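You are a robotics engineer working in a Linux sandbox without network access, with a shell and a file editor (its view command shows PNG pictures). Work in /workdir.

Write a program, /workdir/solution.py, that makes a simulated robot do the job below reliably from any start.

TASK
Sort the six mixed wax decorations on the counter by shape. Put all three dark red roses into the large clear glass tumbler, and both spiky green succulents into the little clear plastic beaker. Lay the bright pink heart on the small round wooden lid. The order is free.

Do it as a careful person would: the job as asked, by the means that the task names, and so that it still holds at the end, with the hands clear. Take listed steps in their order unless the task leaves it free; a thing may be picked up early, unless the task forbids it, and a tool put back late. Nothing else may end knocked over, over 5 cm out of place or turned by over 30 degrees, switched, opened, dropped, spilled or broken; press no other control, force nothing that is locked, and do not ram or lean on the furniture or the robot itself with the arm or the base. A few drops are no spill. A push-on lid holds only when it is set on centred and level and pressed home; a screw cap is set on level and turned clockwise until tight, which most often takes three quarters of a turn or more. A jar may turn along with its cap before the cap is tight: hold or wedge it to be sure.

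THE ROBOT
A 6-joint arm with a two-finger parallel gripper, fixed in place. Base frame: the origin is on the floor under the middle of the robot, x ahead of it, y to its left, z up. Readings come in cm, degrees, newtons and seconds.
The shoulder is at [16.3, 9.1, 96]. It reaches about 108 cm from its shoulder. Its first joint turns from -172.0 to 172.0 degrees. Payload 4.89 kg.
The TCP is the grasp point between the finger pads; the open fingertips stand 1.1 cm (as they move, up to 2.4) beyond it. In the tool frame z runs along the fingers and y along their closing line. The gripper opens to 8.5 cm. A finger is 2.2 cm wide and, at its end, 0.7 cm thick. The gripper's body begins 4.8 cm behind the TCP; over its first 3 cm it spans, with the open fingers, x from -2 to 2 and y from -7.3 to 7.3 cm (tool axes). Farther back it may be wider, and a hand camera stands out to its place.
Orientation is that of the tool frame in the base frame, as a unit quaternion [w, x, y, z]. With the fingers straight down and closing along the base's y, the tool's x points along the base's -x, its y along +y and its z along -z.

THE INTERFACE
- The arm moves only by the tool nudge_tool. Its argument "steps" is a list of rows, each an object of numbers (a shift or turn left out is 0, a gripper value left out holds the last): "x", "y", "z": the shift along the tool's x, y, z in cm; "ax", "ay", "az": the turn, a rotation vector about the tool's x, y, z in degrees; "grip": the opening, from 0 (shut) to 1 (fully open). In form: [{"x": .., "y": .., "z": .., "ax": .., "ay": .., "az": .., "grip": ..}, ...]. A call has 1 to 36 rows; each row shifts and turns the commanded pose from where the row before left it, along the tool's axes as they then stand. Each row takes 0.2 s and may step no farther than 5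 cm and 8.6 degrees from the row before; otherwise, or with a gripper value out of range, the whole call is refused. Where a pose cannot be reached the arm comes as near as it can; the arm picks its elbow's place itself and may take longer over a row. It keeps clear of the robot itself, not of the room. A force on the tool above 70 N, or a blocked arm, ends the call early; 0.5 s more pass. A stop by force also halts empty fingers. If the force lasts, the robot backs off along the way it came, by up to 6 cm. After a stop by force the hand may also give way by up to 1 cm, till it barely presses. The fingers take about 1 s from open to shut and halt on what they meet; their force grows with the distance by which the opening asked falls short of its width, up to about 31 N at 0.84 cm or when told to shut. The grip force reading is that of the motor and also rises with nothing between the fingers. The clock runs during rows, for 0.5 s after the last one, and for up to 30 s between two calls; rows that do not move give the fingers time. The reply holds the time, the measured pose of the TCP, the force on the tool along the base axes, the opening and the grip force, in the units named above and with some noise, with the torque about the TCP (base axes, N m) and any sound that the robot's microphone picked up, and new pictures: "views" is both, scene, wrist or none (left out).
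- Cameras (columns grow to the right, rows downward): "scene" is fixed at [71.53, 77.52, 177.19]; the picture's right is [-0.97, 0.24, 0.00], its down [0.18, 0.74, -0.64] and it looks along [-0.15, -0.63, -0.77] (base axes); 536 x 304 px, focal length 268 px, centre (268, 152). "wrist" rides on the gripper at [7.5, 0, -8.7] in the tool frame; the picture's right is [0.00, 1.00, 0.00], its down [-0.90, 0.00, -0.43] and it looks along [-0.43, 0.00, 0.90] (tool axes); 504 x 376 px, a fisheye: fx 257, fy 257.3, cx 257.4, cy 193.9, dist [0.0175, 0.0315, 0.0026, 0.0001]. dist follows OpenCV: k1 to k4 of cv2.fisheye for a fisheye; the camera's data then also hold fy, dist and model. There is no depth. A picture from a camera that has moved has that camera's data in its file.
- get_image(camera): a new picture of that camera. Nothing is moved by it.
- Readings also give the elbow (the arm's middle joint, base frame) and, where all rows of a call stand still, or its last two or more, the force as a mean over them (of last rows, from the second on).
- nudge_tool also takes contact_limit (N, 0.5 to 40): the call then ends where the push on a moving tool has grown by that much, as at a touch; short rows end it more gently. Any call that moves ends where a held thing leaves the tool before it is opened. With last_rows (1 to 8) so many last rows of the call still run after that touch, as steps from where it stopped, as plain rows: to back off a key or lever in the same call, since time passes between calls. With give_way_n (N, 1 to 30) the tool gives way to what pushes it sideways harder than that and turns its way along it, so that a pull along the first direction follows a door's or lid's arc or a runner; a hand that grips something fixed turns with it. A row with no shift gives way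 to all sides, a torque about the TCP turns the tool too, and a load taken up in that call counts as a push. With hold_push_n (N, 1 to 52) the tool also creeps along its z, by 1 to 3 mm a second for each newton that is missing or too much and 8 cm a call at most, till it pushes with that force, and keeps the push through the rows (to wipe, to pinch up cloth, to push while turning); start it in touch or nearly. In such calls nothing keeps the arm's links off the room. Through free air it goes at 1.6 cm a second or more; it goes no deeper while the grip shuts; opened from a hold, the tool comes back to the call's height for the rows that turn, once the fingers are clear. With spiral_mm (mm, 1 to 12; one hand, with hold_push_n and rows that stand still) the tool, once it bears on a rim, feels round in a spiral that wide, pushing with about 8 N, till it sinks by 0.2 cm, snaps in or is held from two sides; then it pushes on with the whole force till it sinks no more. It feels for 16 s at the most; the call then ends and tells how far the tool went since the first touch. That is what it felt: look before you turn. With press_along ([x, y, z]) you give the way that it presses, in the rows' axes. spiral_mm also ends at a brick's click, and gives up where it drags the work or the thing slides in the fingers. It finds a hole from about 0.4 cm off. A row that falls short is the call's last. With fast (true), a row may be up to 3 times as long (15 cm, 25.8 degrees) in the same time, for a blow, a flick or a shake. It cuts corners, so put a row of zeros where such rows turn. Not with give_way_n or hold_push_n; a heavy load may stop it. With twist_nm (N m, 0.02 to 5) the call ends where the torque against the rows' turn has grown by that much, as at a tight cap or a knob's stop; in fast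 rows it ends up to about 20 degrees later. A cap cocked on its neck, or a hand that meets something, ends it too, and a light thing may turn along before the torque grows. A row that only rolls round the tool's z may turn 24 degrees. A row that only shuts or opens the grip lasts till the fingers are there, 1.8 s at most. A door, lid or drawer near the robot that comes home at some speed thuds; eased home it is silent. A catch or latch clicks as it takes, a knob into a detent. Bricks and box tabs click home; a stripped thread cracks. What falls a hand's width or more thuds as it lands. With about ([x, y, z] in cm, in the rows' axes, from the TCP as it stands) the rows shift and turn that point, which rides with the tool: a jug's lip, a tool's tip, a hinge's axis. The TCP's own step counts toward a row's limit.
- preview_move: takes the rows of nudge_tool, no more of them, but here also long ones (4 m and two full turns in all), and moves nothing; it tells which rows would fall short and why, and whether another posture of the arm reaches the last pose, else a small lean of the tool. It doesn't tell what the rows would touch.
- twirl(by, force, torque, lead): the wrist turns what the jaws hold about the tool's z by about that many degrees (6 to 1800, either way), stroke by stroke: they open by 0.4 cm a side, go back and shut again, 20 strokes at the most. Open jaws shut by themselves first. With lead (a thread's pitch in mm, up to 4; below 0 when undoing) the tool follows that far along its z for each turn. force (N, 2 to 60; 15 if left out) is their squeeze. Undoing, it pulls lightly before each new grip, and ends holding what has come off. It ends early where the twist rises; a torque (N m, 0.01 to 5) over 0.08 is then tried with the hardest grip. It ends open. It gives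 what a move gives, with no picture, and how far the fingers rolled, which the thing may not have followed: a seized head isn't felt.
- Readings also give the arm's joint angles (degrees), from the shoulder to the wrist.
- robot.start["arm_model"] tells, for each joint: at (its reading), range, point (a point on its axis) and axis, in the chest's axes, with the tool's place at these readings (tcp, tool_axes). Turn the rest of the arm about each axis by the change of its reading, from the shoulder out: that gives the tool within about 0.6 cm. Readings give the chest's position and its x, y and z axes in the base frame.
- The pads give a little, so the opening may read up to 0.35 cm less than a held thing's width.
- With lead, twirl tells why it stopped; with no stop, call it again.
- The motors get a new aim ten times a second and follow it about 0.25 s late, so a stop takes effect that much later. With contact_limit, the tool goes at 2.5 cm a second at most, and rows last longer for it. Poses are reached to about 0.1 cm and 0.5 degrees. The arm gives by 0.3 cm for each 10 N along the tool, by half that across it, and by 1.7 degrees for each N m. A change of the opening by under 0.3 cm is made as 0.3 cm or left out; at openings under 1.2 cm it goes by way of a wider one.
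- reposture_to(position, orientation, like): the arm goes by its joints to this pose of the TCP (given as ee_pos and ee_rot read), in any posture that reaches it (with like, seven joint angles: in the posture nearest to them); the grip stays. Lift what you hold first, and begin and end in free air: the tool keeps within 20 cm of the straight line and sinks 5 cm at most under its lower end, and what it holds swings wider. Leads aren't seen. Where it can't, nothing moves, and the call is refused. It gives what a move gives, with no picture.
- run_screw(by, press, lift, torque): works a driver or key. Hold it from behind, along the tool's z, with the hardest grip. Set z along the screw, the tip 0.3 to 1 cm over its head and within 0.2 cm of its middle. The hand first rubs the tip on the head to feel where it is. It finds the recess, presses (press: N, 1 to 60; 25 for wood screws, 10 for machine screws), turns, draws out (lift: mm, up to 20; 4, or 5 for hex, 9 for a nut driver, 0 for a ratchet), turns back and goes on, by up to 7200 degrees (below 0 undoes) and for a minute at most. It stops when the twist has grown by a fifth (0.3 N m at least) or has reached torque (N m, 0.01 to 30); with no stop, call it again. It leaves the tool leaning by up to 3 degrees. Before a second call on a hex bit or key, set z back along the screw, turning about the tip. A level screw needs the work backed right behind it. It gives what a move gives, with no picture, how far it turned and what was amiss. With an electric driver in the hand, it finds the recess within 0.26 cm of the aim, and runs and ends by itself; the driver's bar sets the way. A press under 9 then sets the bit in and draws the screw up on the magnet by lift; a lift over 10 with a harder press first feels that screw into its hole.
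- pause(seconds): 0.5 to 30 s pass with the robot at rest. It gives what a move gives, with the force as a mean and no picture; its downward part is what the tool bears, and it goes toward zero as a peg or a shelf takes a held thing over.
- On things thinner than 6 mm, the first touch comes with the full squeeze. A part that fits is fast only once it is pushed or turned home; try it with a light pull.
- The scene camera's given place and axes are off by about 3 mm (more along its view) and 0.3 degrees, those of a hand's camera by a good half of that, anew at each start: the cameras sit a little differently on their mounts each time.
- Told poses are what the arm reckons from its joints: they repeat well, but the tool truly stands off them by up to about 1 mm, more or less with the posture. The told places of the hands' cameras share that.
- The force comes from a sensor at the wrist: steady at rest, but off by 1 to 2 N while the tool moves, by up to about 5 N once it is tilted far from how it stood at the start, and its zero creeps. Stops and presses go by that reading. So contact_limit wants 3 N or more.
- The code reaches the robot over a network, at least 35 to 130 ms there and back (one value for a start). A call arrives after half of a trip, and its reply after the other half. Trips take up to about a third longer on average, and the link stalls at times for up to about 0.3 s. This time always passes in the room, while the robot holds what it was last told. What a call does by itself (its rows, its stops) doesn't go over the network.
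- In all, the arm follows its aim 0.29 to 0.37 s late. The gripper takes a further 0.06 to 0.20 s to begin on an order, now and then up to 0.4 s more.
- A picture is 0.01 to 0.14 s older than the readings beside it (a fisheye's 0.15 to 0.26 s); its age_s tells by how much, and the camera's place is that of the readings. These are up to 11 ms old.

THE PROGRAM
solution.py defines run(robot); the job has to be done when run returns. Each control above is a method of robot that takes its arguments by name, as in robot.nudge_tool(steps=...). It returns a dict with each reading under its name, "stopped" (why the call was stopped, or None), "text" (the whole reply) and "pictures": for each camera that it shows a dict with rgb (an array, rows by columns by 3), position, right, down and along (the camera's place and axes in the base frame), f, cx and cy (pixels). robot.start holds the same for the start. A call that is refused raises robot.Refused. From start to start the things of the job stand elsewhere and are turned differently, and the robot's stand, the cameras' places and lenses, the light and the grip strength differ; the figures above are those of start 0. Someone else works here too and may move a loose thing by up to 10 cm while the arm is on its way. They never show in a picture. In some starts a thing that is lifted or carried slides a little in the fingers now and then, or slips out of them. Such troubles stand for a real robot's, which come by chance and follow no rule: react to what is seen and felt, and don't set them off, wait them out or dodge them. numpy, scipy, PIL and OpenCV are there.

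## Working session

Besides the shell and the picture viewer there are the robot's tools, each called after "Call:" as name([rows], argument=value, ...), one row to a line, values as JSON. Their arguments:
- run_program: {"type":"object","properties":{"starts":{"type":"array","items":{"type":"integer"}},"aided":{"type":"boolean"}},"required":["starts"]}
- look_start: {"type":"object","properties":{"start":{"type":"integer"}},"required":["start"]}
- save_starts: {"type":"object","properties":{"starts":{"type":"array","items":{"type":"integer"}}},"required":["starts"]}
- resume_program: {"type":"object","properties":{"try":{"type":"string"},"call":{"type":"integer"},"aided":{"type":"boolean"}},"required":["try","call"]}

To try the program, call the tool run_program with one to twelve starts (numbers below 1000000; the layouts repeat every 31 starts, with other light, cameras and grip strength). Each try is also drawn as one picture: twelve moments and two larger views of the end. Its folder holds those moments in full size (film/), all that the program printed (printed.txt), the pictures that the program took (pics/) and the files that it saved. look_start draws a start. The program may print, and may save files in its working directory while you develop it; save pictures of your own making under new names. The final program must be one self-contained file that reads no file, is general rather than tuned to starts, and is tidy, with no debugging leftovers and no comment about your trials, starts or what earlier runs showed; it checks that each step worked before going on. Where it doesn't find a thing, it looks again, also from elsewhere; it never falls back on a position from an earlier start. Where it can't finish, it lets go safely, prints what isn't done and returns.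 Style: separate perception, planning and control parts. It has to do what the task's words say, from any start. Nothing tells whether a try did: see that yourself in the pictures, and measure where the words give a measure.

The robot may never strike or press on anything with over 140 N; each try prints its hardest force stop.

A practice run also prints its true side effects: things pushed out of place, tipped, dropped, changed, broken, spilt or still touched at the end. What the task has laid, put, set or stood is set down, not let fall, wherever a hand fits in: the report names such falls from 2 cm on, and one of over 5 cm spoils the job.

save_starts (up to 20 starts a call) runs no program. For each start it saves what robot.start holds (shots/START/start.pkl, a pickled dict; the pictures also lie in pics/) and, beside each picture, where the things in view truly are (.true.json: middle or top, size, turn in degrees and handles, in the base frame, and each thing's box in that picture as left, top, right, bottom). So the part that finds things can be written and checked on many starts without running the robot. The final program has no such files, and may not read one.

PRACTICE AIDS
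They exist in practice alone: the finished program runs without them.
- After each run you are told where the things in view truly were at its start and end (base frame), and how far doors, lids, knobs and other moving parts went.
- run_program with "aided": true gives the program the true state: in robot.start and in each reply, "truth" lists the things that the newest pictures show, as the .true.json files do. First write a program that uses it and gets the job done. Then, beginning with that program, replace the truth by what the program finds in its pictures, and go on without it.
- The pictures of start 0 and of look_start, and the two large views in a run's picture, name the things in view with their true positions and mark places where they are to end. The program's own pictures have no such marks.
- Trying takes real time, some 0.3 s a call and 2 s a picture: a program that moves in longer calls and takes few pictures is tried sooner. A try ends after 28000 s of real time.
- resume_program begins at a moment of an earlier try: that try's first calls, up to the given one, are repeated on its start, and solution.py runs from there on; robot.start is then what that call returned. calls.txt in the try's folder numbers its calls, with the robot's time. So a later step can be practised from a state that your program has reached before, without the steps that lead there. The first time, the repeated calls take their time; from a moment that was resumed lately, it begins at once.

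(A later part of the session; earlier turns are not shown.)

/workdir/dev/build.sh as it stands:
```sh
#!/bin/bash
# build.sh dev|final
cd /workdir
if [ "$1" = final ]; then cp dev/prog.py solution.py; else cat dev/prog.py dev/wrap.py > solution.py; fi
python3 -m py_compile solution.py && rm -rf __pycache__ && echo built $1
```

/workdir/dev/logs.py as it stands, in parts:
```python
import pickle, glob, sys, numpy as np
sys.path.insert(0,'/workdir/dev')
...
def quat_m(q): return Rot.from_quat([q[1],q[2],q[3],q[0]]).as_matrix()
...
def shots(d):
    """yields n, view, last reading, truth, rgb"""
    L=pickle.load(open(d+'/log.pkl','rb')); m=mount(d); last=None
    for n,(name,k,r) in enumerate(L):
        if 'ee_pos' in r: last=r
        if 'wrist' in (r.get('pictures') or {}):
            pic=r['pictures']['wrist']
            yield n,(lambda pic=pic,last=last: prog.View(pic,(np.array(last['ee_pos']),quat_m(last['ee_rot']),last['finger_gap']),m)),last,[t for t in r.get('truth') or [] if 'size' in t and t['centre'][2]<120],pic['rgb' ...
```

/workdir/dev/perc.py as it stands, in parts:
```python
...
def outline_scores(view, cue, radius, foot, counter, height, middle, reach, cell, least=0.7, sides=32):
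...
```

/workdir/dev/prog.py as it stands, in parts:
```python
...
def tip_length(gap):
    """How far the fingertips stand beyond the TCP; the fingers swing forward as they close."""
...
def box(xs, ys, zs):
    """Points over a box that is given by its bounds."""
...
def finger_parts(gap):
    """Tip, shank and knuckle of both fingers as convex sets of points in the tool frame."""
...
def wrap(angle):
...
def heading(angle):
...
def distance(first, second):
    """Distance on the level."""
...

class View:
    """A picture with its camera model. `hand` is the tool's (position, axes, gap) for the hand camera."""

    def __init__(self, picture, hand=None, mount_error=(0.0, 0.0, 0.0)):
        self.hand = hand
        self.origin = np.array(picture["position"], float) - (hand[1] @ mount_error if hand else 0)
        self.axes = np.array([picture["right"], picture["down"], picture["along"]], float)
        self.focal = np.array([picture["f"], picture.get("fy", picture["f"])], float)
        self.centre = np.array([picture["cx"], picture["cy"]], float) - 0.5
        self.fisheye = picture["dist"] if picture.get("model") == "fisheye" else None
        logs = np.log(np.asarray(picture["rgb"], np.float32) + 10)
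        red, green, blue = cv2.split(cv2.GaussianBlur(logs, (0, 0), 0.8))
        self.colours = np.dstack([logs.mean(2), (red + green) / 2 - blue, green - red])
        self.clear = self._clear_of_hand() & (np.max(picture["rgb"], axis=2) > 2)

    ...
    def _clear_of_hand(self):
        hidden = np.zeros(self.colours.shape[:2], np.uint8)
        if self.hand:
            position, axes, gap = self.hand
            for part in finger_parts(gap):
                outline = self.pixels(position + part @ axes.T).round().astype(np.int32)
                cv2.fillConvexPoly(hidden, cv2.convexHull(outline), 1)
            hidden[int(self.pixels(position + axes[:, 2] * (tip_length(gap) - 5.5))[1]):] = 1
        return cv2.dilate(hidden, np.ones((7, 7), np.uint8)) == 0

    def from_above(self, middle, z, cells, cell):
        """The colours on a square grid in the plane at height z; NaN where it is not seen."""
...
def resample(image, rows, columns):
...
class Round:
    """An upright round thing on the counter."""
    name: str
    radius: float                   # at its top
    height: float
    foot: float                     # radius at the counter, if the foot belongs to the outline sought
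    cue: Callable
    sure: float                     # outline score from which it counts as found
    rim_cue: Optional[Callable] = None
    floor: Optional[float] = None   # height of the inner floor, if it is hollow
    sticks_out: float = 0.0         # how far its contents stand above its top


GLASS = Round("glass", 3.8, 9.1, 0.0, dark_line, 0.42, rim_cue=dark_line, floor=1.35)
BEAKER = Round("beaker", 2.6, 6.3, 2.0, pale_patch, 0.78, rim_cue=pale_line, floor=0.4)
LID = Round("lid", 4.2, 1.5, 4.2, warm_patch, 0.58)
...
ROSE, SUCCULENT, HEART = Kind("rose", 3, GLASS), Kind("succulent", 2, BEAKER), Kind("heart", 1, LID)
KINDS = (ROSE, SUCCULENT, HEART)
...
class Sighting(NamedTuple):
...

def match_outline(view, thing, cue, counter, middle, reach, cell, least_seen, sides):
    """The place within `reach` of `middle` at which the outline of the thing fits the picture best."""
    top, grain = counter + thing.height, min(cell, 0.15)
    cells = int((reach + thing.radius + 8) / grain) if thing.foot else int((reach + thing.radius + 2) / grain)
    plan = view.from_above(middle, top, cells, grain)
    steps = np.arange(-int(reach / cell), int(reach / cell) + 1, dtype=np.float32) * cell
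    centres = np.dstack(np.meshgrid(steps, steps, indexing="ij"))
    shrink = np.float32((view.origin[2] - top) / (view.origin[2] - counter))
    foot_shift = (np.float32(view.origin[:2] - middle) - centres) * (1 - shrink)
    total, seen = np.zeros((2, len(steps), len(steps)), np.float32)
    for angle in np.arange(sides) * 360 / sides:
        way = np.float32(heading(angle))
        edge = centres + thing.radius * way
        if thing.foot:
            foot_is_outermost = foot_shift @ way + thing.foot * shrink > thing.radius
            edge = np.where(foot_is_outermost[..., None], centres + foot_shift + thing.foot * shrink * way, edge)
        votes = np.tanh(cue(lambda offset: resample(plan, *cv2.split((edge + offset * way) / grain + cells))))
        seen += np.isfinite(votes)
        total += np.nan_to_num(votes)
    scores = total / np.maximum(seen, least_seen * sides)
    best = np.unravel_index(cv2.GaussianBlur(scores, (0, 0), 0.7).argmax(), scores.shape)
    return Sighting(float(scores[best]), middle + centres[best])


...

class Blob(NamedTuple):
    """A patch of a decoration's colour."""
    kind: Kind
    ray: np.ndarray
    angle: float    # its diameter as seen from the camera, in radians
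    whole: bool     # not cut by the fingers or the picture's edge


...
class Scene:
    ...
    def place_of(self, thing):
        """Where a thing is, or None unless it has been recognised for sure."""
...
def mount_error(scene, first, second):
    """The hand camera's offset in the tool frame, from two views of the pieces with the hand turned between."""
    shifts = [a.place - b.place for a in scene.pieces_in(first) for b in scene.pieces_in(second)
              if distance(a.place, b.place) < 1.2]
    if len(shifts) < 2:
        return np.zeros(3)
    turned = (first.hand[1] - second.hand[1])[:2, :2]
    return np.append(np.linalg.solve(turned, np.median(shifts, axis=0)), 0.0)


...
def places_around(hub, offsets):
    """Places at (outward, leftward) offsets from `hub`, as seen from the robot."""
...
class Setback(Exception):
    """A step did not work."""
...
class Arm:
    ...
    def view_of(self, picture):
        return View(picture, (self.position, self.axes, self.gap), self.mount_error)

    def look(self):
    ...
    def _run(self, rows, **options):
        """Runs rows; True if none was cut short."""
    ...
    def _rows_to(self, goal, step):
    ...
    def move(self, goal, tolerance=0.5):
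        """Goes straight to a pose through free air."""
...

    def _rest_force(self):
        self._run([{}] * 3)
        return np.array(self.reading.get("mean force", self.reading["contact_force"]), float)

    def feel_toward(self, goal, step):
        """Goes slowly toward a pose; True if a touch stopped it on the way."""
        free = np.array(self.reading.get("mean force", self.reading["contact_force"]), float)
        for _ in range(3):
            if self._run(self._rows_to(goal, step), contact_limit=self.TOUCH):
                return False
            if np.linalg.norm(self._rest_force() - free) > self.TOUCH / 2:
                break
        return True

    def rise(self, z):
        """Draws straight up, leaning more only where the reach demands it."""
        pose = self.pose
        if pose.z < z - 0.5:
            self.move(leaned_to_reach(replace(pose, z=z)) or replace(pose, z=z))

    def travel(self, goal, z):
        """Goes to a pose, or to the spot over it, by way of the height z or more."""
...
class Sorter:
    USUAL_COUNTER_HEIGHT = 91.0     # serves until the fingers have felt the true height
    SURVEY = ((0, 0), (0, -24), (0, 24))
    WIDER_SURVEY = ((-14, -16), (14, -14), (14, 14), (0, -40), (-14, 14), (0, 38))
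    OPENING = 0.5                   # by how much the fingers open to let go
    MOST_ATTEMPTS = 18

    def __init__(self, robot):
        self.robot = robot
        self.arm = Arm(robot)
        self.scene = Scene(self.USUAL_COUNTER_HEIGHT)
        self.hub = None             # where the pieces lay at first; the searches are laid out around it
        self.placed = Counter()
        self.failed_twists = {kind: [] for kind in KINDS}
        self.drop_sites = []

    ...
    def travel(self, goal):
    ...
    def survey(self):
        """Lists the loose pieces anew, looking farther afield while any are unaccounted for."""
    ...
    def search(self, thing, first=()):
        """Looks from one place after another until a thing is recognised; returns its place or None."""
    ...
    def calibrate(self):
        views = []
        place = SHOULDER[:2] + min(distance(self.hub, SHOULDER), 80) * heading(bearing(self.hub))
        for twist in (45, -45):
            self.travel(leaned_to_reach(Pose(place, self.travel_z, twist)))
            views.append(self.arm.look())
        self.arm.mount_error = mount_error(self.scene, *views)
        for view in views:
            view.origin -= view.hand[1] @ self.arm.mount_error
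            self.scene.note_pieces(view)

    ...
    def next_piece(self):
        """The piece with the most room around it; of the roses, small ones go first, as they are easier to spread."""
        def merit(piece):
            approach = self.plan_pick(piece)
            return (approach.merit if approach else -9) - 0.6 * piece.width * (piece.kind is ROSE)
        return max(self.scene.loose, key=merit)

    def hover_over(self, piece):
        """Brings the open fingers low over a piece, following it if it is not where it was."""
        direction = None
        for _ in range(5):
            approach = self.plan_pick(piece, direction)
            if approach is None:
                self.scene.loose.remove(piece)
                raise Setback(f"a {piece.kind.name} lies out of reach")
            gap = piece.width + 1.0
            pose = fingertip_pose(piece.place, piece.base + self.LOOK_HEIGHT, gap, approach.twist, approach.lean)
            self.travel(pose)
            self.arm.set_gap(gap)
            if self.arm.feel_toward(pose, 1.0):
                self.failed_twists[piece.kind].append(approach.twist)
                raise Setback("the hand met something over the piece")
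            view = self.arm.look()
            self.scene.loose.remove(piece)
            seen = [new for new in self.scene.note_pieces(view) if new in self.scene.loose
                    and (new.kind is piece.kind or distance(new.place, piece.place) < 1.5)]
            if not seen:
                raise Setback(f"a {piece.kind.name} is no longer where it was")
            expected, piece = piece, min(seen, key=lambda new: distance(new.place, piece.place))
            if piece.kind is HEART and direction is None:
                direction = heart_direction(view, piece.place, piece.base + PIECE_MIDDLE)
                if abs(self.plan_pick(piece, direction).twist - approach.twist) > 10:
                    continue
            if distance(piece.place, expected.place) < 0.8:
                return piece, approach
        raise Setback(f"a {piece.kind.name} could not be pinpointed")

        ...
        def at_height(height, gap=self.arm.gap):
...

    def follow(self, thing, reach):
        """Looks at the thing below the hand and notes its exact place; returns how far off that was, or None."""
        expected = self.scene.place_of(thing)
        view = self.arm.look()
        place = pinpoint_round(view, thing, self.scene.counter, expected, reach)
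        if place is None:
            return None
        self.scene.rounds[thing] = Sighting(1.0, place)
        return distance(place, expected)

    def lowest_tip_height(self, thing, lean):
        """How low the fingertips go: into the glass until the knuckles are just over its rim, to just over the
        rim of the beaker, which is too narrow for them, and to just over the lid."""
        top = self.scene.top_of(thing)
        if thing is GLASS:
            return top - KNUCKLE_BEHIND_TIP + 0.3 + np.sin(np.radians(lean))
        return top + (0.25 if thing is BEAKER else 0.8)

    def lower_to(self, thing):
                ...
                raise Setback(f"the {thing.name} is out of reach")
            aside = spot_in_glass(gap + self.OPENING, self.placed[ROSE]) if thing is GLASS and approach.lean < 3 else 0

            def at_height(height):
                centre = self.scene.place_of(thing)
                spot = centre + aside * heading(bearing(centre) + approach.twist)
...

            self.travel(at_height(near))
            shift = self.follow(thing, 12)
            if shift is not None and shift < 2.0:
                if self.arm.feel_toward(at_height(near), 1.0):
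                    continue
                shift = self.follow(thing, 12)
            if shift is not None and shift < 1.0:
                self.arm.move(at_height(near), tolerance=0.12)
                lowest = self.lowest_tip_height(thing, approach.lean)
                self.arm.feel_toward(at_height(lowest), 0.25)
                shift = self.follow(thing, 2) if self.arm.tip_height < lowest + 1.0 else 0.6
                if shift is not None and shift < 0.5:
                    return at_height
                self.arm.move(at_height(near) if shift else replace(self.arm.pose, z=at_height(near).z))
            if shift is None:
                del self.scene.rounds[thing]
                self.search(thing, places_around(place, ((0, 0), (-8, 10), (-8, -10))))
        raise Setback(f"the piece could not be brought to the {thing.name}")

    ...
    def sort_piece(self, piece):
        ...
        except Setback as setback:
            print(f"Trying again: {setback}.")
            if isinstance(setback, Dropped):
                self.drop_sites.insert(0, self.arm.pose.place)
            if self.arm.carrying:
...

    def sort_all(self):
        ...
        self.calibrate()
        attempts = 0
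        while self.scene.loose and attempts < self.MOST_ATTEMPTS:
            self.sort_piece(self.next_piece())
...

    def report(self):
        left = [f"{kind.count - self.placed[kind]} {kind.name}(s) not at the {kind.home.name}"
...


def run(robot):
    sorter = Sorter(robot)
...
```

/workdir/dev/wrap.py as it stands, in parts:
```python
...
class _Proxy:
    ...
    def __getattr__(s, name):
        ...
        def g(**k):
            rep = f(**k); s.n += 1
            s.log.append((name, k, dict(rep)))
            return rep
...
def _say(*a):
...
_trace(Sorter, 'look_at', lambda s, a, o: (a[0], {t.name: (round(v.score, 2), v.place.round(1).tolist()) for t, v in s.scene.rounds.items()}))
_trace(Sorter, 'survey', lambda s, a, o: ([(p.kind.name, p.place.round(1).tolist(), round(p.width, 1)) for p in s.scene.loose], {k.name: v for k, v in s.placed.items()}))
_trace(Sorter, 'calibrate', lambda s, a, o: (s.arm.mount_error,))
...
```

View /workdir/pics/m1.png

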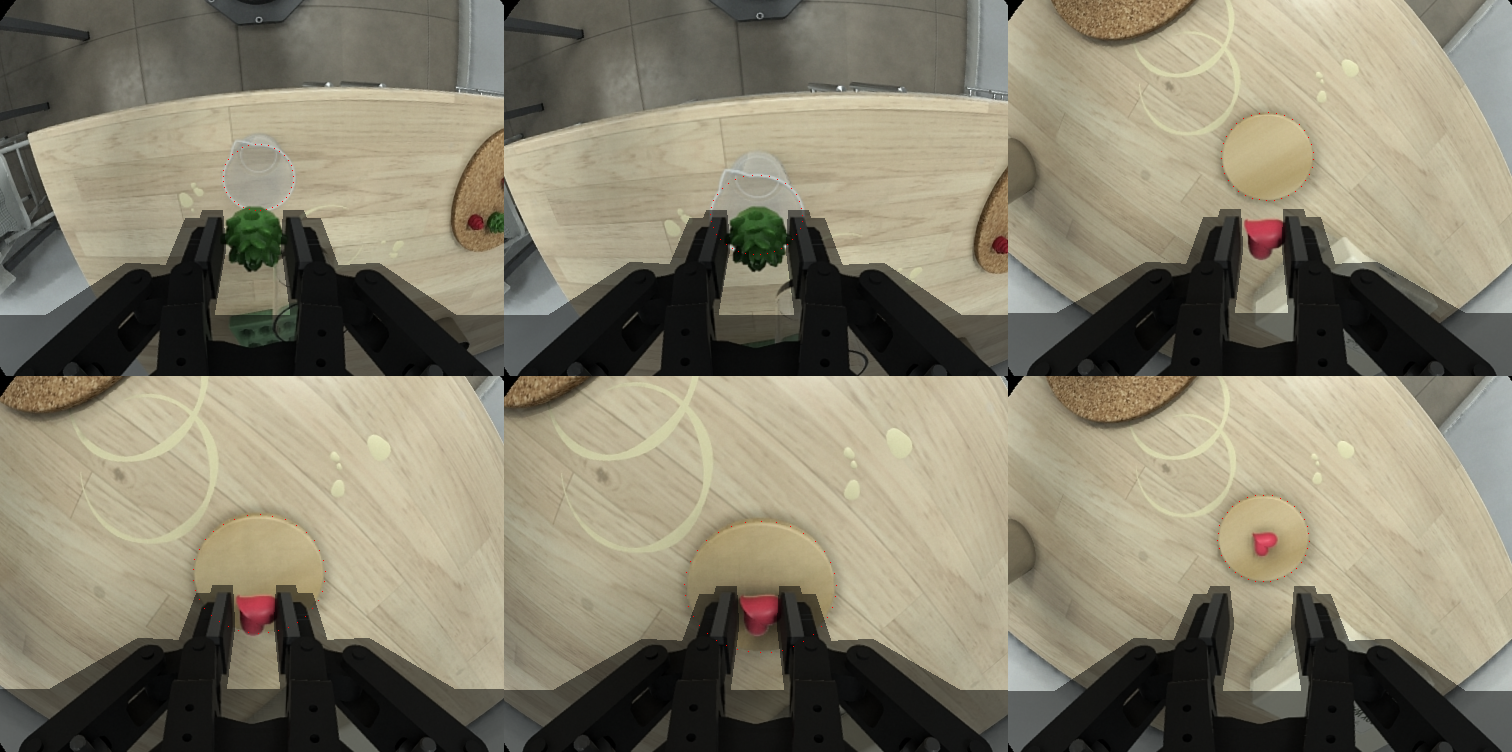

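```bash
cd /workdir; python3 - <<'E'
s=open('dev/prog.py').read()
def sub(a,b,n=1):
    global s
    assert s.count(a)>=1,a
    s=s.replace(a,b)
def between(a,b,new):
    global s
    i=s.index(a); j=s.index(b,i); s=s[:i]+new+s[j:]
sub('''class View:
    """A picture with its camera model. `hand` is the tool's (position, axes, gap) for the hand camera."""
''','''class Hand(NamedTuple):
    position: np.ndarray
    axes: np.ndarray
    gap: float
    carrying: bool


class View:
    """A picture with its camera model; for the hand camera also with the state of the hand."""
''')
sub("(hand[1] @ mount_error if hand else 0)","(hand.axes @ mount_error if hand else 0)")
sub('''            position, axes, gap = self.hand
            for part in finger_parts(gap):
''','''            position, axes, gap, carrying = self.hand
            held = box((-1.7, 1.7), (-gap / 2, gap / 2), (tip_length(gap), 0.0))
            for part in finger_parts(gap) + [held] * carrying:
''')
sub("first.hand[1] - second.hand[1]","first.hand.axes - second.hand.axes")
sub("view.hand[1] @","view.hand.axes @")
sub("View(picture, (self.position, self.axes, self.gap), self.mount_error)","View(picture, Hand(self.position, self.axes, self.gap, self.carrying), self.mount_error)")
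between('def match_outline(','class Blob(','''def outline_scores(view, thing, cue, counter, middle, reach, cell, least_seen, sides):
    """How well the thing's outline fits the picture, for a square grid of places around `middle`."""
    top, grain = counter + thing.height, min(cell, 0.15)
    cells = int((reach + thing.radius + (8 if thing.foot else 2)) / grain)
    plan = view.from_above(middle, top, cells, grain)
    steps = np.arange(-int(reach / cell), int(reach / cell) + 1, dtype=np.float32) * cell
    centres = np.dstack(np.meshgrid(steps, steps, indexing="ij"))
    shrink = np.float32((view.origin[2] - top) / (view.origin[2] - counter))
    foot_shift = (np.float32(view.origin[:2] - middle) - centres) * (1 - shrink)
    total, seen = np.zeros((2, len(steps), len(steps)), np.float32)
    for angle in np.arange(sides) * 360 / sides:
        way = np.float32(heading(angle))
        edge = centres + thing.radius * way
        if thing.foot:
            foot_is_outermost = foot_shift @ way + thing.foot * shrink > thing.radius
            edge = np.where(foot_is_outermost[..., None], centres + foot_shift + thing.foot * shrink * way, edge)
        votes = np.tanh(cue(lambda offset: resample(plan, *cv2.split((edge + offset * way) / grain + cells))))
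        seen += np.isfinite(votes)
        total += np.nan_to_num(votes)
    return total / np.maximum(seen, least_seen * sides)


def best_of(scores, middle, cell):
    best = np.unravel_index(cv2.GaussianBlur(scores, (0, 0), 0.7).argmax(), scores.shape)
    return Sighting(float(scores[best]), middle + (np.array(best) - len(scores) // 2) * cell)


def find_round(view, thing, counter, middle, reach):
    """Searches a wide area."""
    cell = 0.2 if thing.cue is dark_line else 0.4
    return best_of(outline_scores(view, thing, thing.cue, counter, middle, reach, cell, 0.7, 32), middle, cell)


def pinpoint_round(view, thing, counter, expected, reach, least_seen):
    """The exact place of a thing below the hand, which hides part of it."""
    outlines = [(thing, thing.cue)] + [(replace(thing, foot=0.0), thing.rim_cue)] * bool(thing.rim_cue)
    sighting = Sighting(0.0, expected)
    for reach, cell in ((reach, 0.12), (0.3, 0.04)):
        scores = [outline_scores(view, shape, cue, counter, sighting.place, reach, cell, least_seen, 64)
                  for shape, cue in outlines]
        sighting = best_of(np.mean(scores, axis=0), sighting.place, cell)
    return sighting


''')
sub(', 0.42, rim_cue=dark_line, floor',', 0.42, floor')
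sub('''    rim_cue: Optional[Callable] = None
''','''    rim_cue: Optional[Callable] = None      # a finer cue that shows only from near
''')
between('    def _rest_force(self):','    def rise(self','''    def feel_toward(self, goal, step):
        """Goes slowly toward a pose; True if a touch stopped it on the way."""
        return not self._run(self._rows_to(goal, step), contact_limit=self.TOUCH)

''')
between('    def follow(self, thing, reach):','    def lowest_tip_height','''    def follow(self, thing):
        """Looks at the thing below the hand and notes its exact place; returns how far off that was, or None."""
        expected = self.scene.place_of(thing)
        score, place = pinpoint_round(self.arm.look(), thing, self.scene.counter, expected, 12, 0.6)
        if score < 0.5:
            return None
        self.scene.rounds[thing] = Sighting(1.0, place)
        return distance(place, expected)

    def is_still_there(self, thing):
        """Looks from close by, where the hand hides most of the thing."""
        expected = self.scene.place_of(thing)
        score, place = pinpoint_round(self.arm.look(), thing, self.scene.counter, expected, 2.5, 0.35)
        return score > 0.25 and distance(place, expected) < (1.2 if thing is LID else 0.6)

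''')
between("            self.travel(at_height(near))\n","        raise Setback(f\"the piece could not be brought",'''            self.travel(at_height(near))
            shift = self.follow(thing)
            if shift is None:
                del self.scene.rounds[thing]
                self.search(thing, places_around(place, ((0, 0), (-8, 10), (-8, -10))))
            elif shift < 1.5:
                lowest = self.lowest_tip_height(thing, approach.lean)
                if not self.arm.feel_toward(at_height(near), 1.0) and self.is_still_there(thing):
                    self.arm.move(at_height(near), tolerance=0.12)
                    self.arm.feel_toward(at_height(lowest), 0.25)
                    if self.arm.tip_height < lowest + 0.8 and self.is_still_there(thing):
                        return at_height
                    self.arm.move(replace(self.arm.pose, z=at_height(near).z))
''')
sub('''        self.failed_twists = {kind: [] for kind in KINDS}
''','''        self.setbacks = Counter()
        self.failed_twists = {kind: [] for kind in KINDS}
''')
sub("    MOST_ATTEMPTS = 18\n","    MOST_SETBACKS = 6               # for each kind\n")
sub('''            return (approach.merit if approach else -9) - 0.6 * piece.width * (piece.kind is ROSE)
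        return max(self.scene.loose, key=merit)''','''            return (approach.merit if approach else -9) - 0.6 * piece.width * (piece.kind is ROSE)
        return max((piece for piece in self.scene.loose if self.setbacks[piece.kind] < self.MOST_SETBACKS),
                   key=merit, default=None)''')
sub('''            print(f"Trying again: {setback}.")
''','''            print(f"Trying again: {setback}.")
            self.setbacks[piece.kind] += 1
''')
between("        attempts = 0\n","    def report(",'''        for _ in range(5):
            while piece := self.next_piece():
                self.sort_piece(piece)
            self.survey()
            if not self.next_piece():
                break

''')
open('dev/prog.py','w').write(s)
w=open('dev/wrap.py').read()
w=w.replace("s.log.append((name, k, dict(rep)))","d = dict(rep); d['pictures'] = {c: {a: b for a, b in p.items() if a != 'rgb'} for c, p in (rep.get('pictures') or {}).items()}\n            if name != 'get_image': d.pop('truth', None)\n            s.log.append((name, k, d))")
w=w.replace("def run(robot):","""_pp = pinpoint_round
def pinpoint_round(view, thing, counter, expected, *a):
    o = _pp(view, thing, counter, expected, *a)
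    _say('#%d' % _P.n, 'pinpoint', thing.name, 'score', o.score, 'off', distance(o.place, expected), o.place); return o
def run(robot):""")
w=w.replace("round(p.width, 1)","round(float(p.width), 1)")
open('dev/wrap.py','w').write(w)
l=open('dev/logs.py').read()
l=l.replace("prog.View(pic,(np.array(last['ee_pos']),quat_m(last['ee_rot']),last['finger_gap']),m)","prog.View(pic,prog.Hand(np.array(last['ee_pos']),quat_m(last['ee_rot']),last['finger_gap'],last['gripper_force']>1.5),m)")
l=l.replace("            pic=r['pictures']['wrist']\n","            pic=dict(r['pictures']['wrist'])\n            if 'rgb' not in pic: pic['rgb']=cv2.imread(d+'/pics/%03d_wrist.png'%n)[:,:,::-1].copy()\n").replace("import pickle,","import cv2, pickle,")
open('dev/logs.py','w').write(l)
E
cat > dev/t9.py <<'E'
import sys; sys.path.insert(0,'dev')
from logs import *; from prog import *; from mont import montage
for n,mk,last,T,rgb in shots('runs/010_start1'):
    if n in(32,34,119,121,124,135):
        v=mk(); th=BEAKER if n<100 else LID
        c=[np.array(t['centre'][:2]) for t in T if t['name']==('plastic beaker' if n<100 else 'wooden candle lid')][0]
        r=pinpoint_round(v,th,91,c,12,0.6); e=pinpoint_round(v,th,91,c,2.5,0.35)
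        print(n,round(r.score,2),(r.place-c).round(2),round(e.score,2),(e.place-c).round(2),[round(pinpoint_round(v,th,91,c+d,2.5,0.35).score,2) for d in((-8,0),(0,8),(0,-8))])
E
python3 dev/t9.py; ls runs/010_start1/pics | sed -n '1,12p'; rm runs/010_start1/log.pkl; dev/build.sh dev; df -h /workdir | tail -1
```

```text
32 0.83 [0.   0.04] 0.83 [0.   0.04] [-0.0, -0.06, -0.1]
34 0.43 [-0.04 -0.04] 0.73 [-0.04 -0.04] [0.03, 0.01, -0.08]
119 0.81 [ 0.08 -0.16] 0.81 [ 0.08 -0.16] [0.01, 0.17, 0.05]
121 0.81 [-0.16 -0.04] 0.84 [ 0.12 -0.04] [-0.01, 0.11, 0.04]
124 0.72 [-0.16 -0.12] 0.86 [ 0.04 -0.16] [0.01, 0.12, 0.06]
135 0.85 [ 0.04 -0.2 ] 0.85 [ 0.04 -0.2 ] [0.0, 0.13, 0.04]
000_scene.json
000_scene.png
000_wrist.json
000_wrist.png
005_wrist.json
005_wrist.png
007_wrist.json
007_wrist.png
010_wrist.json
010_wrist.png
014_wrist.json
014_wrist.png
built dev
/dev/vda        252G  1.8G   80G   3% /
```

Call:
run_program(starts=[1], aided=true)

```text
start 1: the program ran to its end; ended at 452 s after 264 calls; force stops 0; side effects: none; picture: runs/011_start1/film.png
truly, at the start (base frame, cm): wax rose middle [59.5, 37.5, 93.0], turned 58.0 degrees; candle glass middle [68.5, 0.7, 95.6], turned -2.0 degrees; wax rose middle [64.1, 24.4, 93.0], turned -90.0 degrees; wax rose middle [54.1, 31.1, 92.9], turned 57.0 degrees; wax succulent middle [57.7, 24.4, 93.2], turned -90.0 degrees; plastic beaker middle [54.4, -3.5, 94.2], turned -156.0 degrees; wax succulent middle [64.6, 28.8, 93.1], turned 98.0 degrees; wax heart middle [58.5, 28.8, 92.7], turned -2.0 degrees; wooden candle lid middle [68.8, 53.9, 91.7], turned -17.0 degrees
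truly, at the end (base frame, cm): candle glass middle [68.5, 0.7, 95.6], turned -2.0 degrees; wax rose middle [69.1, 2.7, 93.3], turned 113.0 degrees; wax succulent middle [54.4, -3.5, 92.6], turned -140.0 degrees; plastic beaker middle [54.4, -3.5, 94.2], turned -156.0 degrees; wax succulent middle [54.2, -3.2, 94.9], turned 60.0 degrees; wax heart middle [68.9, 53.7, 93.2], turned 18.0 degrees; wooden candle lid middle [68.8, 53.9, 91.7], turned -17.0 degrees; number two cork trivet middle [60.9, 30.0, 91.5], turned -90.0 degrees
truly, parts that move: left wax counter cupboard door turns from 0 (shut) to 94 (open) degrees: 0 at the start, 0 to 0 on the way, 0 at the end
Trying again: the piece could not be brought to the glass.
All six decorations are sorted.
```

```bash
cd /workdir; ls runs/011_start1/pics | grep png | head -12 | tr '\n' ' '; cat runs/011_start1/calls.txt | head -14 | cut -c1-150; grep -v set_gap runs/011_start1/trace.txt | cut -c1-170 | sed -n '7,200p' | grep -n -i -E 'glass|rose|RAISED|beaker' | head -90
```

```text
000_scene.png 000_wrist.png 005_wrist.png 007_wrist.png 010_wrist.png 014_wrist.png 016_wrist.png 022_wrist.png 036_wrist.png 039_wrist.png 042_wrist.png 047_wrist.png 1 1.4 s nudge_tool
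2 3.4 s nudge_tool
3 6.1 s nudge_tool
4 6.2 s get_image
5 9.5 s nudge_tool
6 9.5 s get_image
7 13.8 s nudge_tool
8 13.8 s get_image
9 16.8 s nudge_tool
10 20.5 s nudge_tool
11 20.5 s get_image
12 24.4 s nudge_tool
13 24.4 s get_image
14 27.9 s nudge_tool
6:#28 pinpoint beaker score 0.83 off 0.51 [54.41 -3.45]
7:#28 follow beaker 0.51 [54.41 -3.45] t 52.7 at [ 54.89  -3.87 105.87] tw 0 ln -0 gap 3.4 gf 18.9 F [-0.29, 0.09, 0.1]
9:#30 pinpoint beaker score 0.68 off 0.09 [54.33 -3.49]
11:#33 pinpoint beaker score 0.6 off 0.09 [54.37 -3.53]
31:#82 pinpoint beaker score 0.83 off 0.04 [54.37 -3.45]
32:#82 follow beaker 0.04 [54.37 -3.45] t 143.4 at [ 54.43  -3.52 106.08] tw 0 ln 0 gap 3.24 gf 16.5 F [-0.12, -0.2, 0.07]
34:#84 pinpoint beaker score 0.74 off 0.06 [54.33 -3.49]
36:#87 pinpoint beaker score 0.6 off 0.08 [54.37 -3.53]
39:#95 hover_over rose [64.1  24.39] 2.36 (1.2, 0.0, 0.0)
42:#103 pick rose surface 91.99 tip 92.07 t 177.3 at [64.11 24.36 94.5 ] tw 0 ln -0 gap 2.12 gf 18.5 F [-0.18, 0.35, 0.48]
43:#106 pinpoint glass score 0.99 off 0.14 [68.6   0.73]
44:#106 follow glass 0.14 [68.6   0.73] t 181.9 at [ 69.58   0.56 106.  ] tw 0 ln -0 gap 2.12 gf 18.2 F [-0.33, -0.08, 0.42]
46:#108 pinpoint glass score 0.99 off 0.0 [68.6   0.73]
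48:#111 pinpoint glass score 0.98 off 0.09 [68.52  0.77]
49:#115 deliver rose t 195.7 at [ 69.46   0.81 106.03] tw -0 ln -0 gap 2.6 gf 0.1 F [-0.46, 0.07, 0.54]
51:#119 hover_over rose [54.11 31.11] 2.34 (1.2, 0.0, 0.0)
54:#128 pick rose surface 92.0 tip 92.1 t 220.0 at [54.11 31.15 94.53] tw -0 ln 0 gap 2.16 gf 11.2 F [-0.12, 0.22, 1.13]
55:#131 pinpoint glass score 0.84 off 0.06 [68.56  0.77]
56:#131 follow glass 0.06 [68.56  0.77] t 225.0 at [ 67.65   0.63 105.95] tw -0 ln -0 gap 2.16 gf 10.8 F [0.12, -0.01, 0.54]
58:#133 pinpoint glass score 0.94 off 0.06 [68.52  0.73]
60:#136 pinpoint glass score 0.22 off 0.24 [68.32  0.77]
61:#140 pinpoint glass score 0.88 off 0.13 [68.44  0.73]
62:#140 follow glass 0.13 [68.44  0.73] t 239.2 at [ 67.7    0.74 105.93] tw -0 ln 0 gap 2.16 gf 11.0 F [-0.26, 0.37, 0.14]
64:#142 pinpoint glass score 0.96 off 0.06 [68.48  0.77]
66:#145 pinpoint glass score 0.18 off 0.08 [68.36  0.73]
67:#149 pinpoint glass score 0.85 off 0.12 [68.56  0.73]
68:#149 follow glass 0.12 [68.56  0.73] t 253.3 at [ 67.57   0.68 106.  ] tw -0 ln 0 gap 2.16 gf 10.7 F [-0.37, 0.14, -0.01]
70:#151 pinpoint glass score 0.96 off 0.09 [68.48  0.77]
72:#154 pinpoint glass score 0.17 off 0.24 [68.32  0.77]
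73:#158 pinpoint glass score 0.88 off 0.09 [68.48  0.77]
74:#158 follow glass 0.09 [68.48  0.77] t 267.5 at [ 67.72   0.66 105.97] tw -0 ln 0 gap 2.16 gf 10.9 F [-0.52, 0.31, -0.02]
76:#160 pinpoint glass score 0.96 off 0.0 [68.48  0.77]
78:#163 pinpoint glass score 0.09 off 0.22 [68.56  0.57]
79:#167 pinpoint glass score 0.85 off 0.13 [68.6   0.73]
80:#167 follow glass 0.13 [68.6   0.73] t 281.7 at [ 67.6    0.76 106.01] tw -0 ln -0 gap 2.16 gf 11.5 F [-0.46, -0.01, -0.36]
82:#169 pinpoint glass score 0.97 off 0.08 [68.52  0.73]
84:#172 pinpoint glass score 0.22 off 0.24 [68.36  0.73]
85:#176 pinpoint glass score 0.87 off 0.08 [68.52  0.73]
86:#176 follow glass 0.08 [68.52  0.73] t 296.0 at [ 67.7    0.61 105.99] tw 1 ln -0 gap 2.16 gf 10.9 F [-0.39, 0.17, -0.21]
88:#178 pinpoint glass score 0.97 off 0.06 [68.48  0.77]
90:#181 pinpoint glass score 0.12 off 0.2 [68.32  0.73]
91:#182 deliver RAISED Setback('the piece could not be brought to the glass')
95:#192 hover_over rose [59.55 37.52] 2.85 (1.2, 0.0, 0.0)
98:#201 pick rose surface 91.99 tip 92.07 t 346.6 at [59.57 37.52 94.47] tw 0 ln 0 gap 2.68 gf 12.7 F [-0.35, -0.08, 0.18]
99:#204 pinpoint glass score 0.93 off 0.06 [68.48  0.77]
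100:#204 follow glass 0.06 [68.48  0.77] t 351.7 at [ 68.14   0.75 105.92] tw 0 ln 0 gap 2.68 gf 12.8 F [-0.4, -0.14, -0.02]
102:#206 pinpoint glass score 0.99 off 0.09 [68.56  0.73]
104:#209 pinpoint glass score 0.22 off 0.16 [68.32  0.77]
105:#213 pinpoint glass score 0.9 off 0.09 [68.56  0.73]
106:#213 follow glass 0.09 [68.56  0.73] t 365.9 at [ 67.99   0.76 105.98] tw -0 ln 0 gap 2.68 gf 12.9 F [-0.04, 0.14, -0.17]
108:#215 pinpoint glass score 0.99 off 0.04 [68.56  0.77]
110:#218 pinpoint glass score 0.13 off 0.38 [68.76  1.05]
111:#222 pinpoint glass score 0.89 off 0.0 [68.56  0.73]
112:#222 follow glass 0.0 [68.56  0.73] t 380.1 at [ 68.03   0.8  105.96] tw 0 ln 0 gap 2.68 gf 12.6 F [-0.17, 0.25, -0.23]
114:#224 pinpoint glass score 1.0 off 0.06 [68.52  0.77]
116:#227 pinpoint glass score 0.29 off 0.24 [68.32  0.73]
117:#231 deliver rose t 393.9 at [ 68.1    0.79 106.02] tw -0 ln -0 gap 3.2 gf 0.0 F [-0.13, 0.45, 0.01]
119:#235 hover_over rose [54.09 31.12] 2.33 (1.2, 0.0, 0.0)
122:#244 pick rose surface 91.97 tip 92.1 t 418.0 at [54.11 31.12 94.52] tw -0 ln -0 gap 2.16 gf 11.4 F [-0.32, -0.17, 0.1]
123:#247 pinpoint glass score 0.98 off 0.04 [68.56  0.69]
124:#247 follow glass 0.04 [68.56  0.69] t 423.0 at [ 68.53   0.68 105.91] tw -0 ln -0 gap 2.16 gf 10.5 F [-0.05, -0.31, 0.21]
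126:#249 pinpoint glass score 0.95 off 0.04 [68.56  0.73]
128:#252 pinpoint glass score 0.65 off 0.13 [68.44  0.73]
129:#256 deliver rose t 437.2 at [ 68.52   0.77 106.06] tw -0 ln -0 gap 2.64 gf 0.0 F [-0.32, 0.03, -0.04]
130:#260 look_at [61.  29.6] {'glass': (0.6, [68.6, 1.0]), 'beaker': (0.93, [54.8, -3.2]), 'lid': (0.42, [68.8, 53.6]), 'trivet': (0.97, [60.8, 30.0]), 'wick tin': (0.83, [90
131:#262 look_at [72.37  8.47] {'glass': (0.62, [68.5, 0.8]), 'beaker': (0.93, [54.8, -3.2]), 'lid': (0.42, [68.8, 53.6]), 'trivet': (0.97, [60.8, 30.0]), 'wick tin': (0.83, 
132:#264 look_at [49.63 50.73] {'glass': (0.62, [68.5, 0.8]), 'beaker': (0.93, [54.8, -3.2]), 'lid': (0.75, [69.0, 54.2]), 'trivet': (0.97, [60.8, 30.0]), 'wick tin': (0.83, 
133:#264 survey [] {'heart': 1, 'rose': 3, 'succulent': 2}
```

View /workdir/runs/011_start1/film.png

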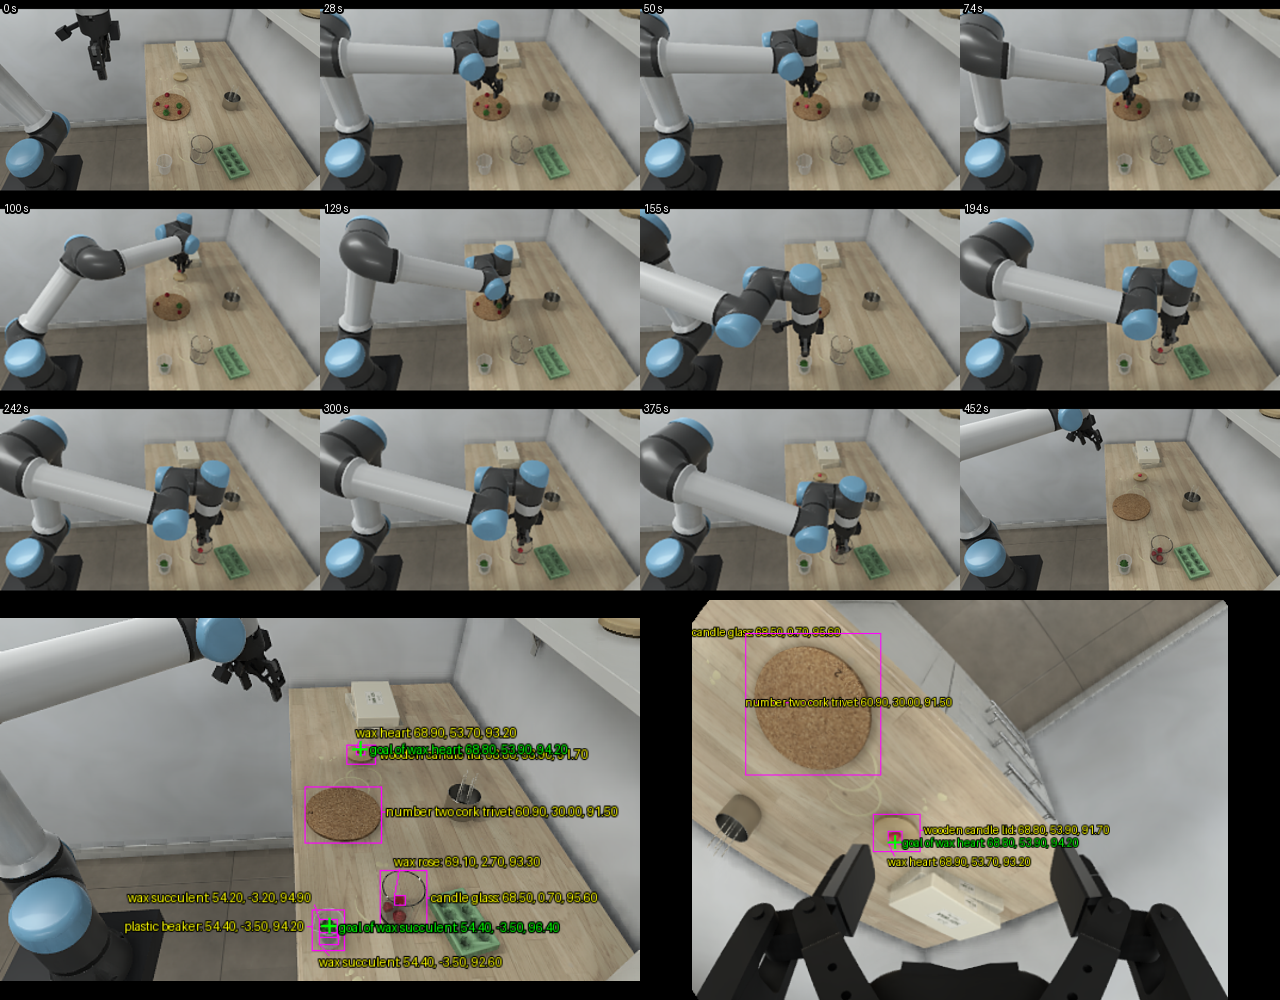

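```bash
cd /workdir; grep -E 'set_gap|pick |feel_toward True' runs/011_start1/trace.txt | cut -c1-130 | head -70
```

```text
#1 set_gap 8.5 -> 8.52 0.1 Fz 0.2
#15 set_gap 4.49 -> 4.52 0.1 Fz 0.8
#20 feel_toward True goal z 93.0 t 40.7 at [57.73 24.46 94.19] tw 20 ln 0 gap 4.52 gf 0.1 F [-0.1, 0.5, 0.6]
#23 set_gap 3.71 -> 3.72 0.1 Fz 0.4
#24 set_gap 3.4 -> 3.44 0.0 Fz -0.1
#25 set_gap 3.09 -> 3.4 18.8 Fz 0.1
#25 pick succulent surface 91.99 tip 92.08 t 47.9 at [57.73 24.45 94.42] tw 20 ln 0 gap 3.4 gf 18.8 F [-0.44, 0.12, 0.26]
#34 set_gap 3.9 -> 3.96 0.0 Fz 0.6
#39 set_gap 3.36 -> 3.36 0.0 Fz 0.2
#44 feel_toward True goal z 93.14 t 80.0 at [58.45 28.94 94.33] tw -10 ln -0 gap 3.36 gf 0.1 F [0.1, 0.2, 0.7]
#48 set_gap 2.66 -> 2.64 0.1 Fz 0.5
#49 set_gap 2.35 -> 2.36 0.0 Fz 0.5
#50 set_gap 2.04 -> 2.28 17.9 Fz 0.4
#51 set_gap 2.35 -> 2.36 0.0 Fz 0.5
#52 set_gap 1.95 -> 2.28 18.4 Fz 0.2
#52 pick heart surface 91.99 tip 92.05 t 91.2 at [58.42 29.05 94.47] tw -10 ln -0 gap 2.28 gf 18.4 F [0.16, 0.35, 0.38]
#61 feel_toward True goal z 94.42 t 108.2 at [68.84 53.74 95.  ] tw -0 ln -0 gap 2.28 gf 18.4 F [0.3, -0.1, 1.0]
#63 set_gap 3.28 -> 3.28 0.1 Fz 0.5
#68 set_gap 4.29 -> 4.28 0.1 Fz 0.4
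#73 feel_toward True goal z 93.03 t 129.4 at [64.7 28.9 94.2] tw 20 ln 0 gap 4.28 gf 0.1 F [0.2, 0.5, 1.2]
#75 set_gap 3.61 -> 3.68 0.1 Fz 0.4
#76 set_gap 3.3 -> 3.28 0.0 Fz 0.7
#77 set_gap 2.99 -> 3.24 16.8 Fz 0.5
#78 set_gap 3.3 -> 3.28 0.1 Fz 0.3
#79 set_gap 2.91 -> 3.24 16.7 Fz 0.2
#79 pick succulent surface 91.97 tip 92.08 t 138.5 at [64.71 28.89 94.44] tw 20 ln 0 gap 3.24 gf 16.7 F [-0.13, 0.28, 0.43]
#88 set_gap 3.74 -> 3.8 0.0 Fz 0.7
#93 set_gap 3.37 -> 3.4 0.0 Fz 0.4
#98 feel_toward True goal z 93.14 t 170.6 at [64.12 24.47 94.33] tw -0 ln -0 gap 3.4 gf 0.1 F [0.1, 0.5, 1.3]
#100 set_gap 2.67 -> 2.68 0.2 Fz 0.7
#101 set_gap 2.36 -> 2.4 0.0 Fz 0.7
#102 set_gap 2.05 -> 2.16 0.9 Fz 0.6
#103 set_gap 1.74 -> 2.12 18.5 Fz 0.9
#103 pick rose surface 91.99 tip 92.07 t 177.3 at [64.11 24.36 94.5 ] tw 0 ln -0 gap 2.12 gf 18.5 F [-0.18, 0.35, 0.48]
#112 set_gap 2.62 -> 2.6 0.0 Fz 0.6
#117 set_gap 3.49 -> 3.52 0.0 Fz -0.2
#122 feel_toward True goal z 93.13 t 211.2 at [54.21 31.13 94.32] tw 0 ln -0 gap 3.52 gf 0.1 F [-0.2, 0.4, 1.3]
#124 set_gap 2.65 -> 2.6 0.2 Fz 0.5
#125 set_gap 2.34 -> 2.32 0.0 Fz 0.3
#126 set_gap 2.03 -> 2.16 3.6 Fz 0.2
#127 set_gap 2.34 -> 2.4 0.1 Fz 0.2
#128 set_gap 1.83 -> 2.16 11.2 Fz 3.2
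#128 pick rose surface 92.0 tip 92.1 t 220.0 at [54.11 31.15 94.53] tw -0 ln 0 gap 2.16 gf 11.2 F [-0.12, 0.22, 1.13]
#186 feel_toward True goal z 93.23 t 321.1 at [54.09 31.12 94.53] tw 0 ln 0 gap 2.16 gf 10.2 F [-0.2, 0.5, 0.5]
#187 set_gap 3.16 -> 3.16 0.1 Fz 0.2
#190 set_gap 3.98 -> 4.04 0.1 Fz 0.1
#195 feel_toward True goal z 93.06 t 338.3 at [59.56 37.54 94.25] tw -0 ln 0 gap 4.04 gf 0.4 F [0.0, 0.1, 0.5]
#197 set_gap 3.16 -> 3.16 0.1 Fz -0.3
#198 set_gap 2.85 -> 2.84 0.0 Fz 0.1
#199 set_gap 2.54 -> 2.72 4.2 Fz 0.2
#200 set_gap 2.85 -> 2.84 0.1 Fz 0.2
#201 set_gap 2.39 -> 2.68 12.7 Fz 0.3
#201 pick rose surface 91.99 tip 92.07 t 346.6 at [59.57 37.52 94.47] tw 0 ln 0 gap 2.68 gf 12.7 F [-0.35, -0.08, 0.18]
#228 set_gap 3.18 -> 3.2 0.1 Fz 0.6
#233 set_gap 3.44 -> 3.48 0.1 Fz -0.4
#238 feel_toward True goal z 93.13 t 409.6 at [54.09 31.13 94.3 ] tw -0 ln 0 gap 3.48 gf 0.1 F [-0.1, 0.4, 0.2]
#240 set_gap 2.64 -> 2.68 0.0 Fz 0.2
#241 set_gap 2.33 -> 2.4 0.0 Fz 0.3
#242 set_gap 2.02 -> 2.16 4.9 Fz 0.1
#243 set_gap 2.33 -> 2.4 0.0 Fz -0.3
#244 set_gap 1.83 -> 2.16 11.4 Fz 0.1
#244 pick rose surface 91.97 tip 92.1 t 418.0 at [54.11 31.12 94.52] tw -0 ln -0 gap 2.16 gf 11.4 F [-0.32, -0.17, 0.1]
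#253 set_gap 2.66 -> 2.64 0.0 Fz 0.4
#257 set_gap 8.5 -> 8.48 0.1 Fz -0.5
```

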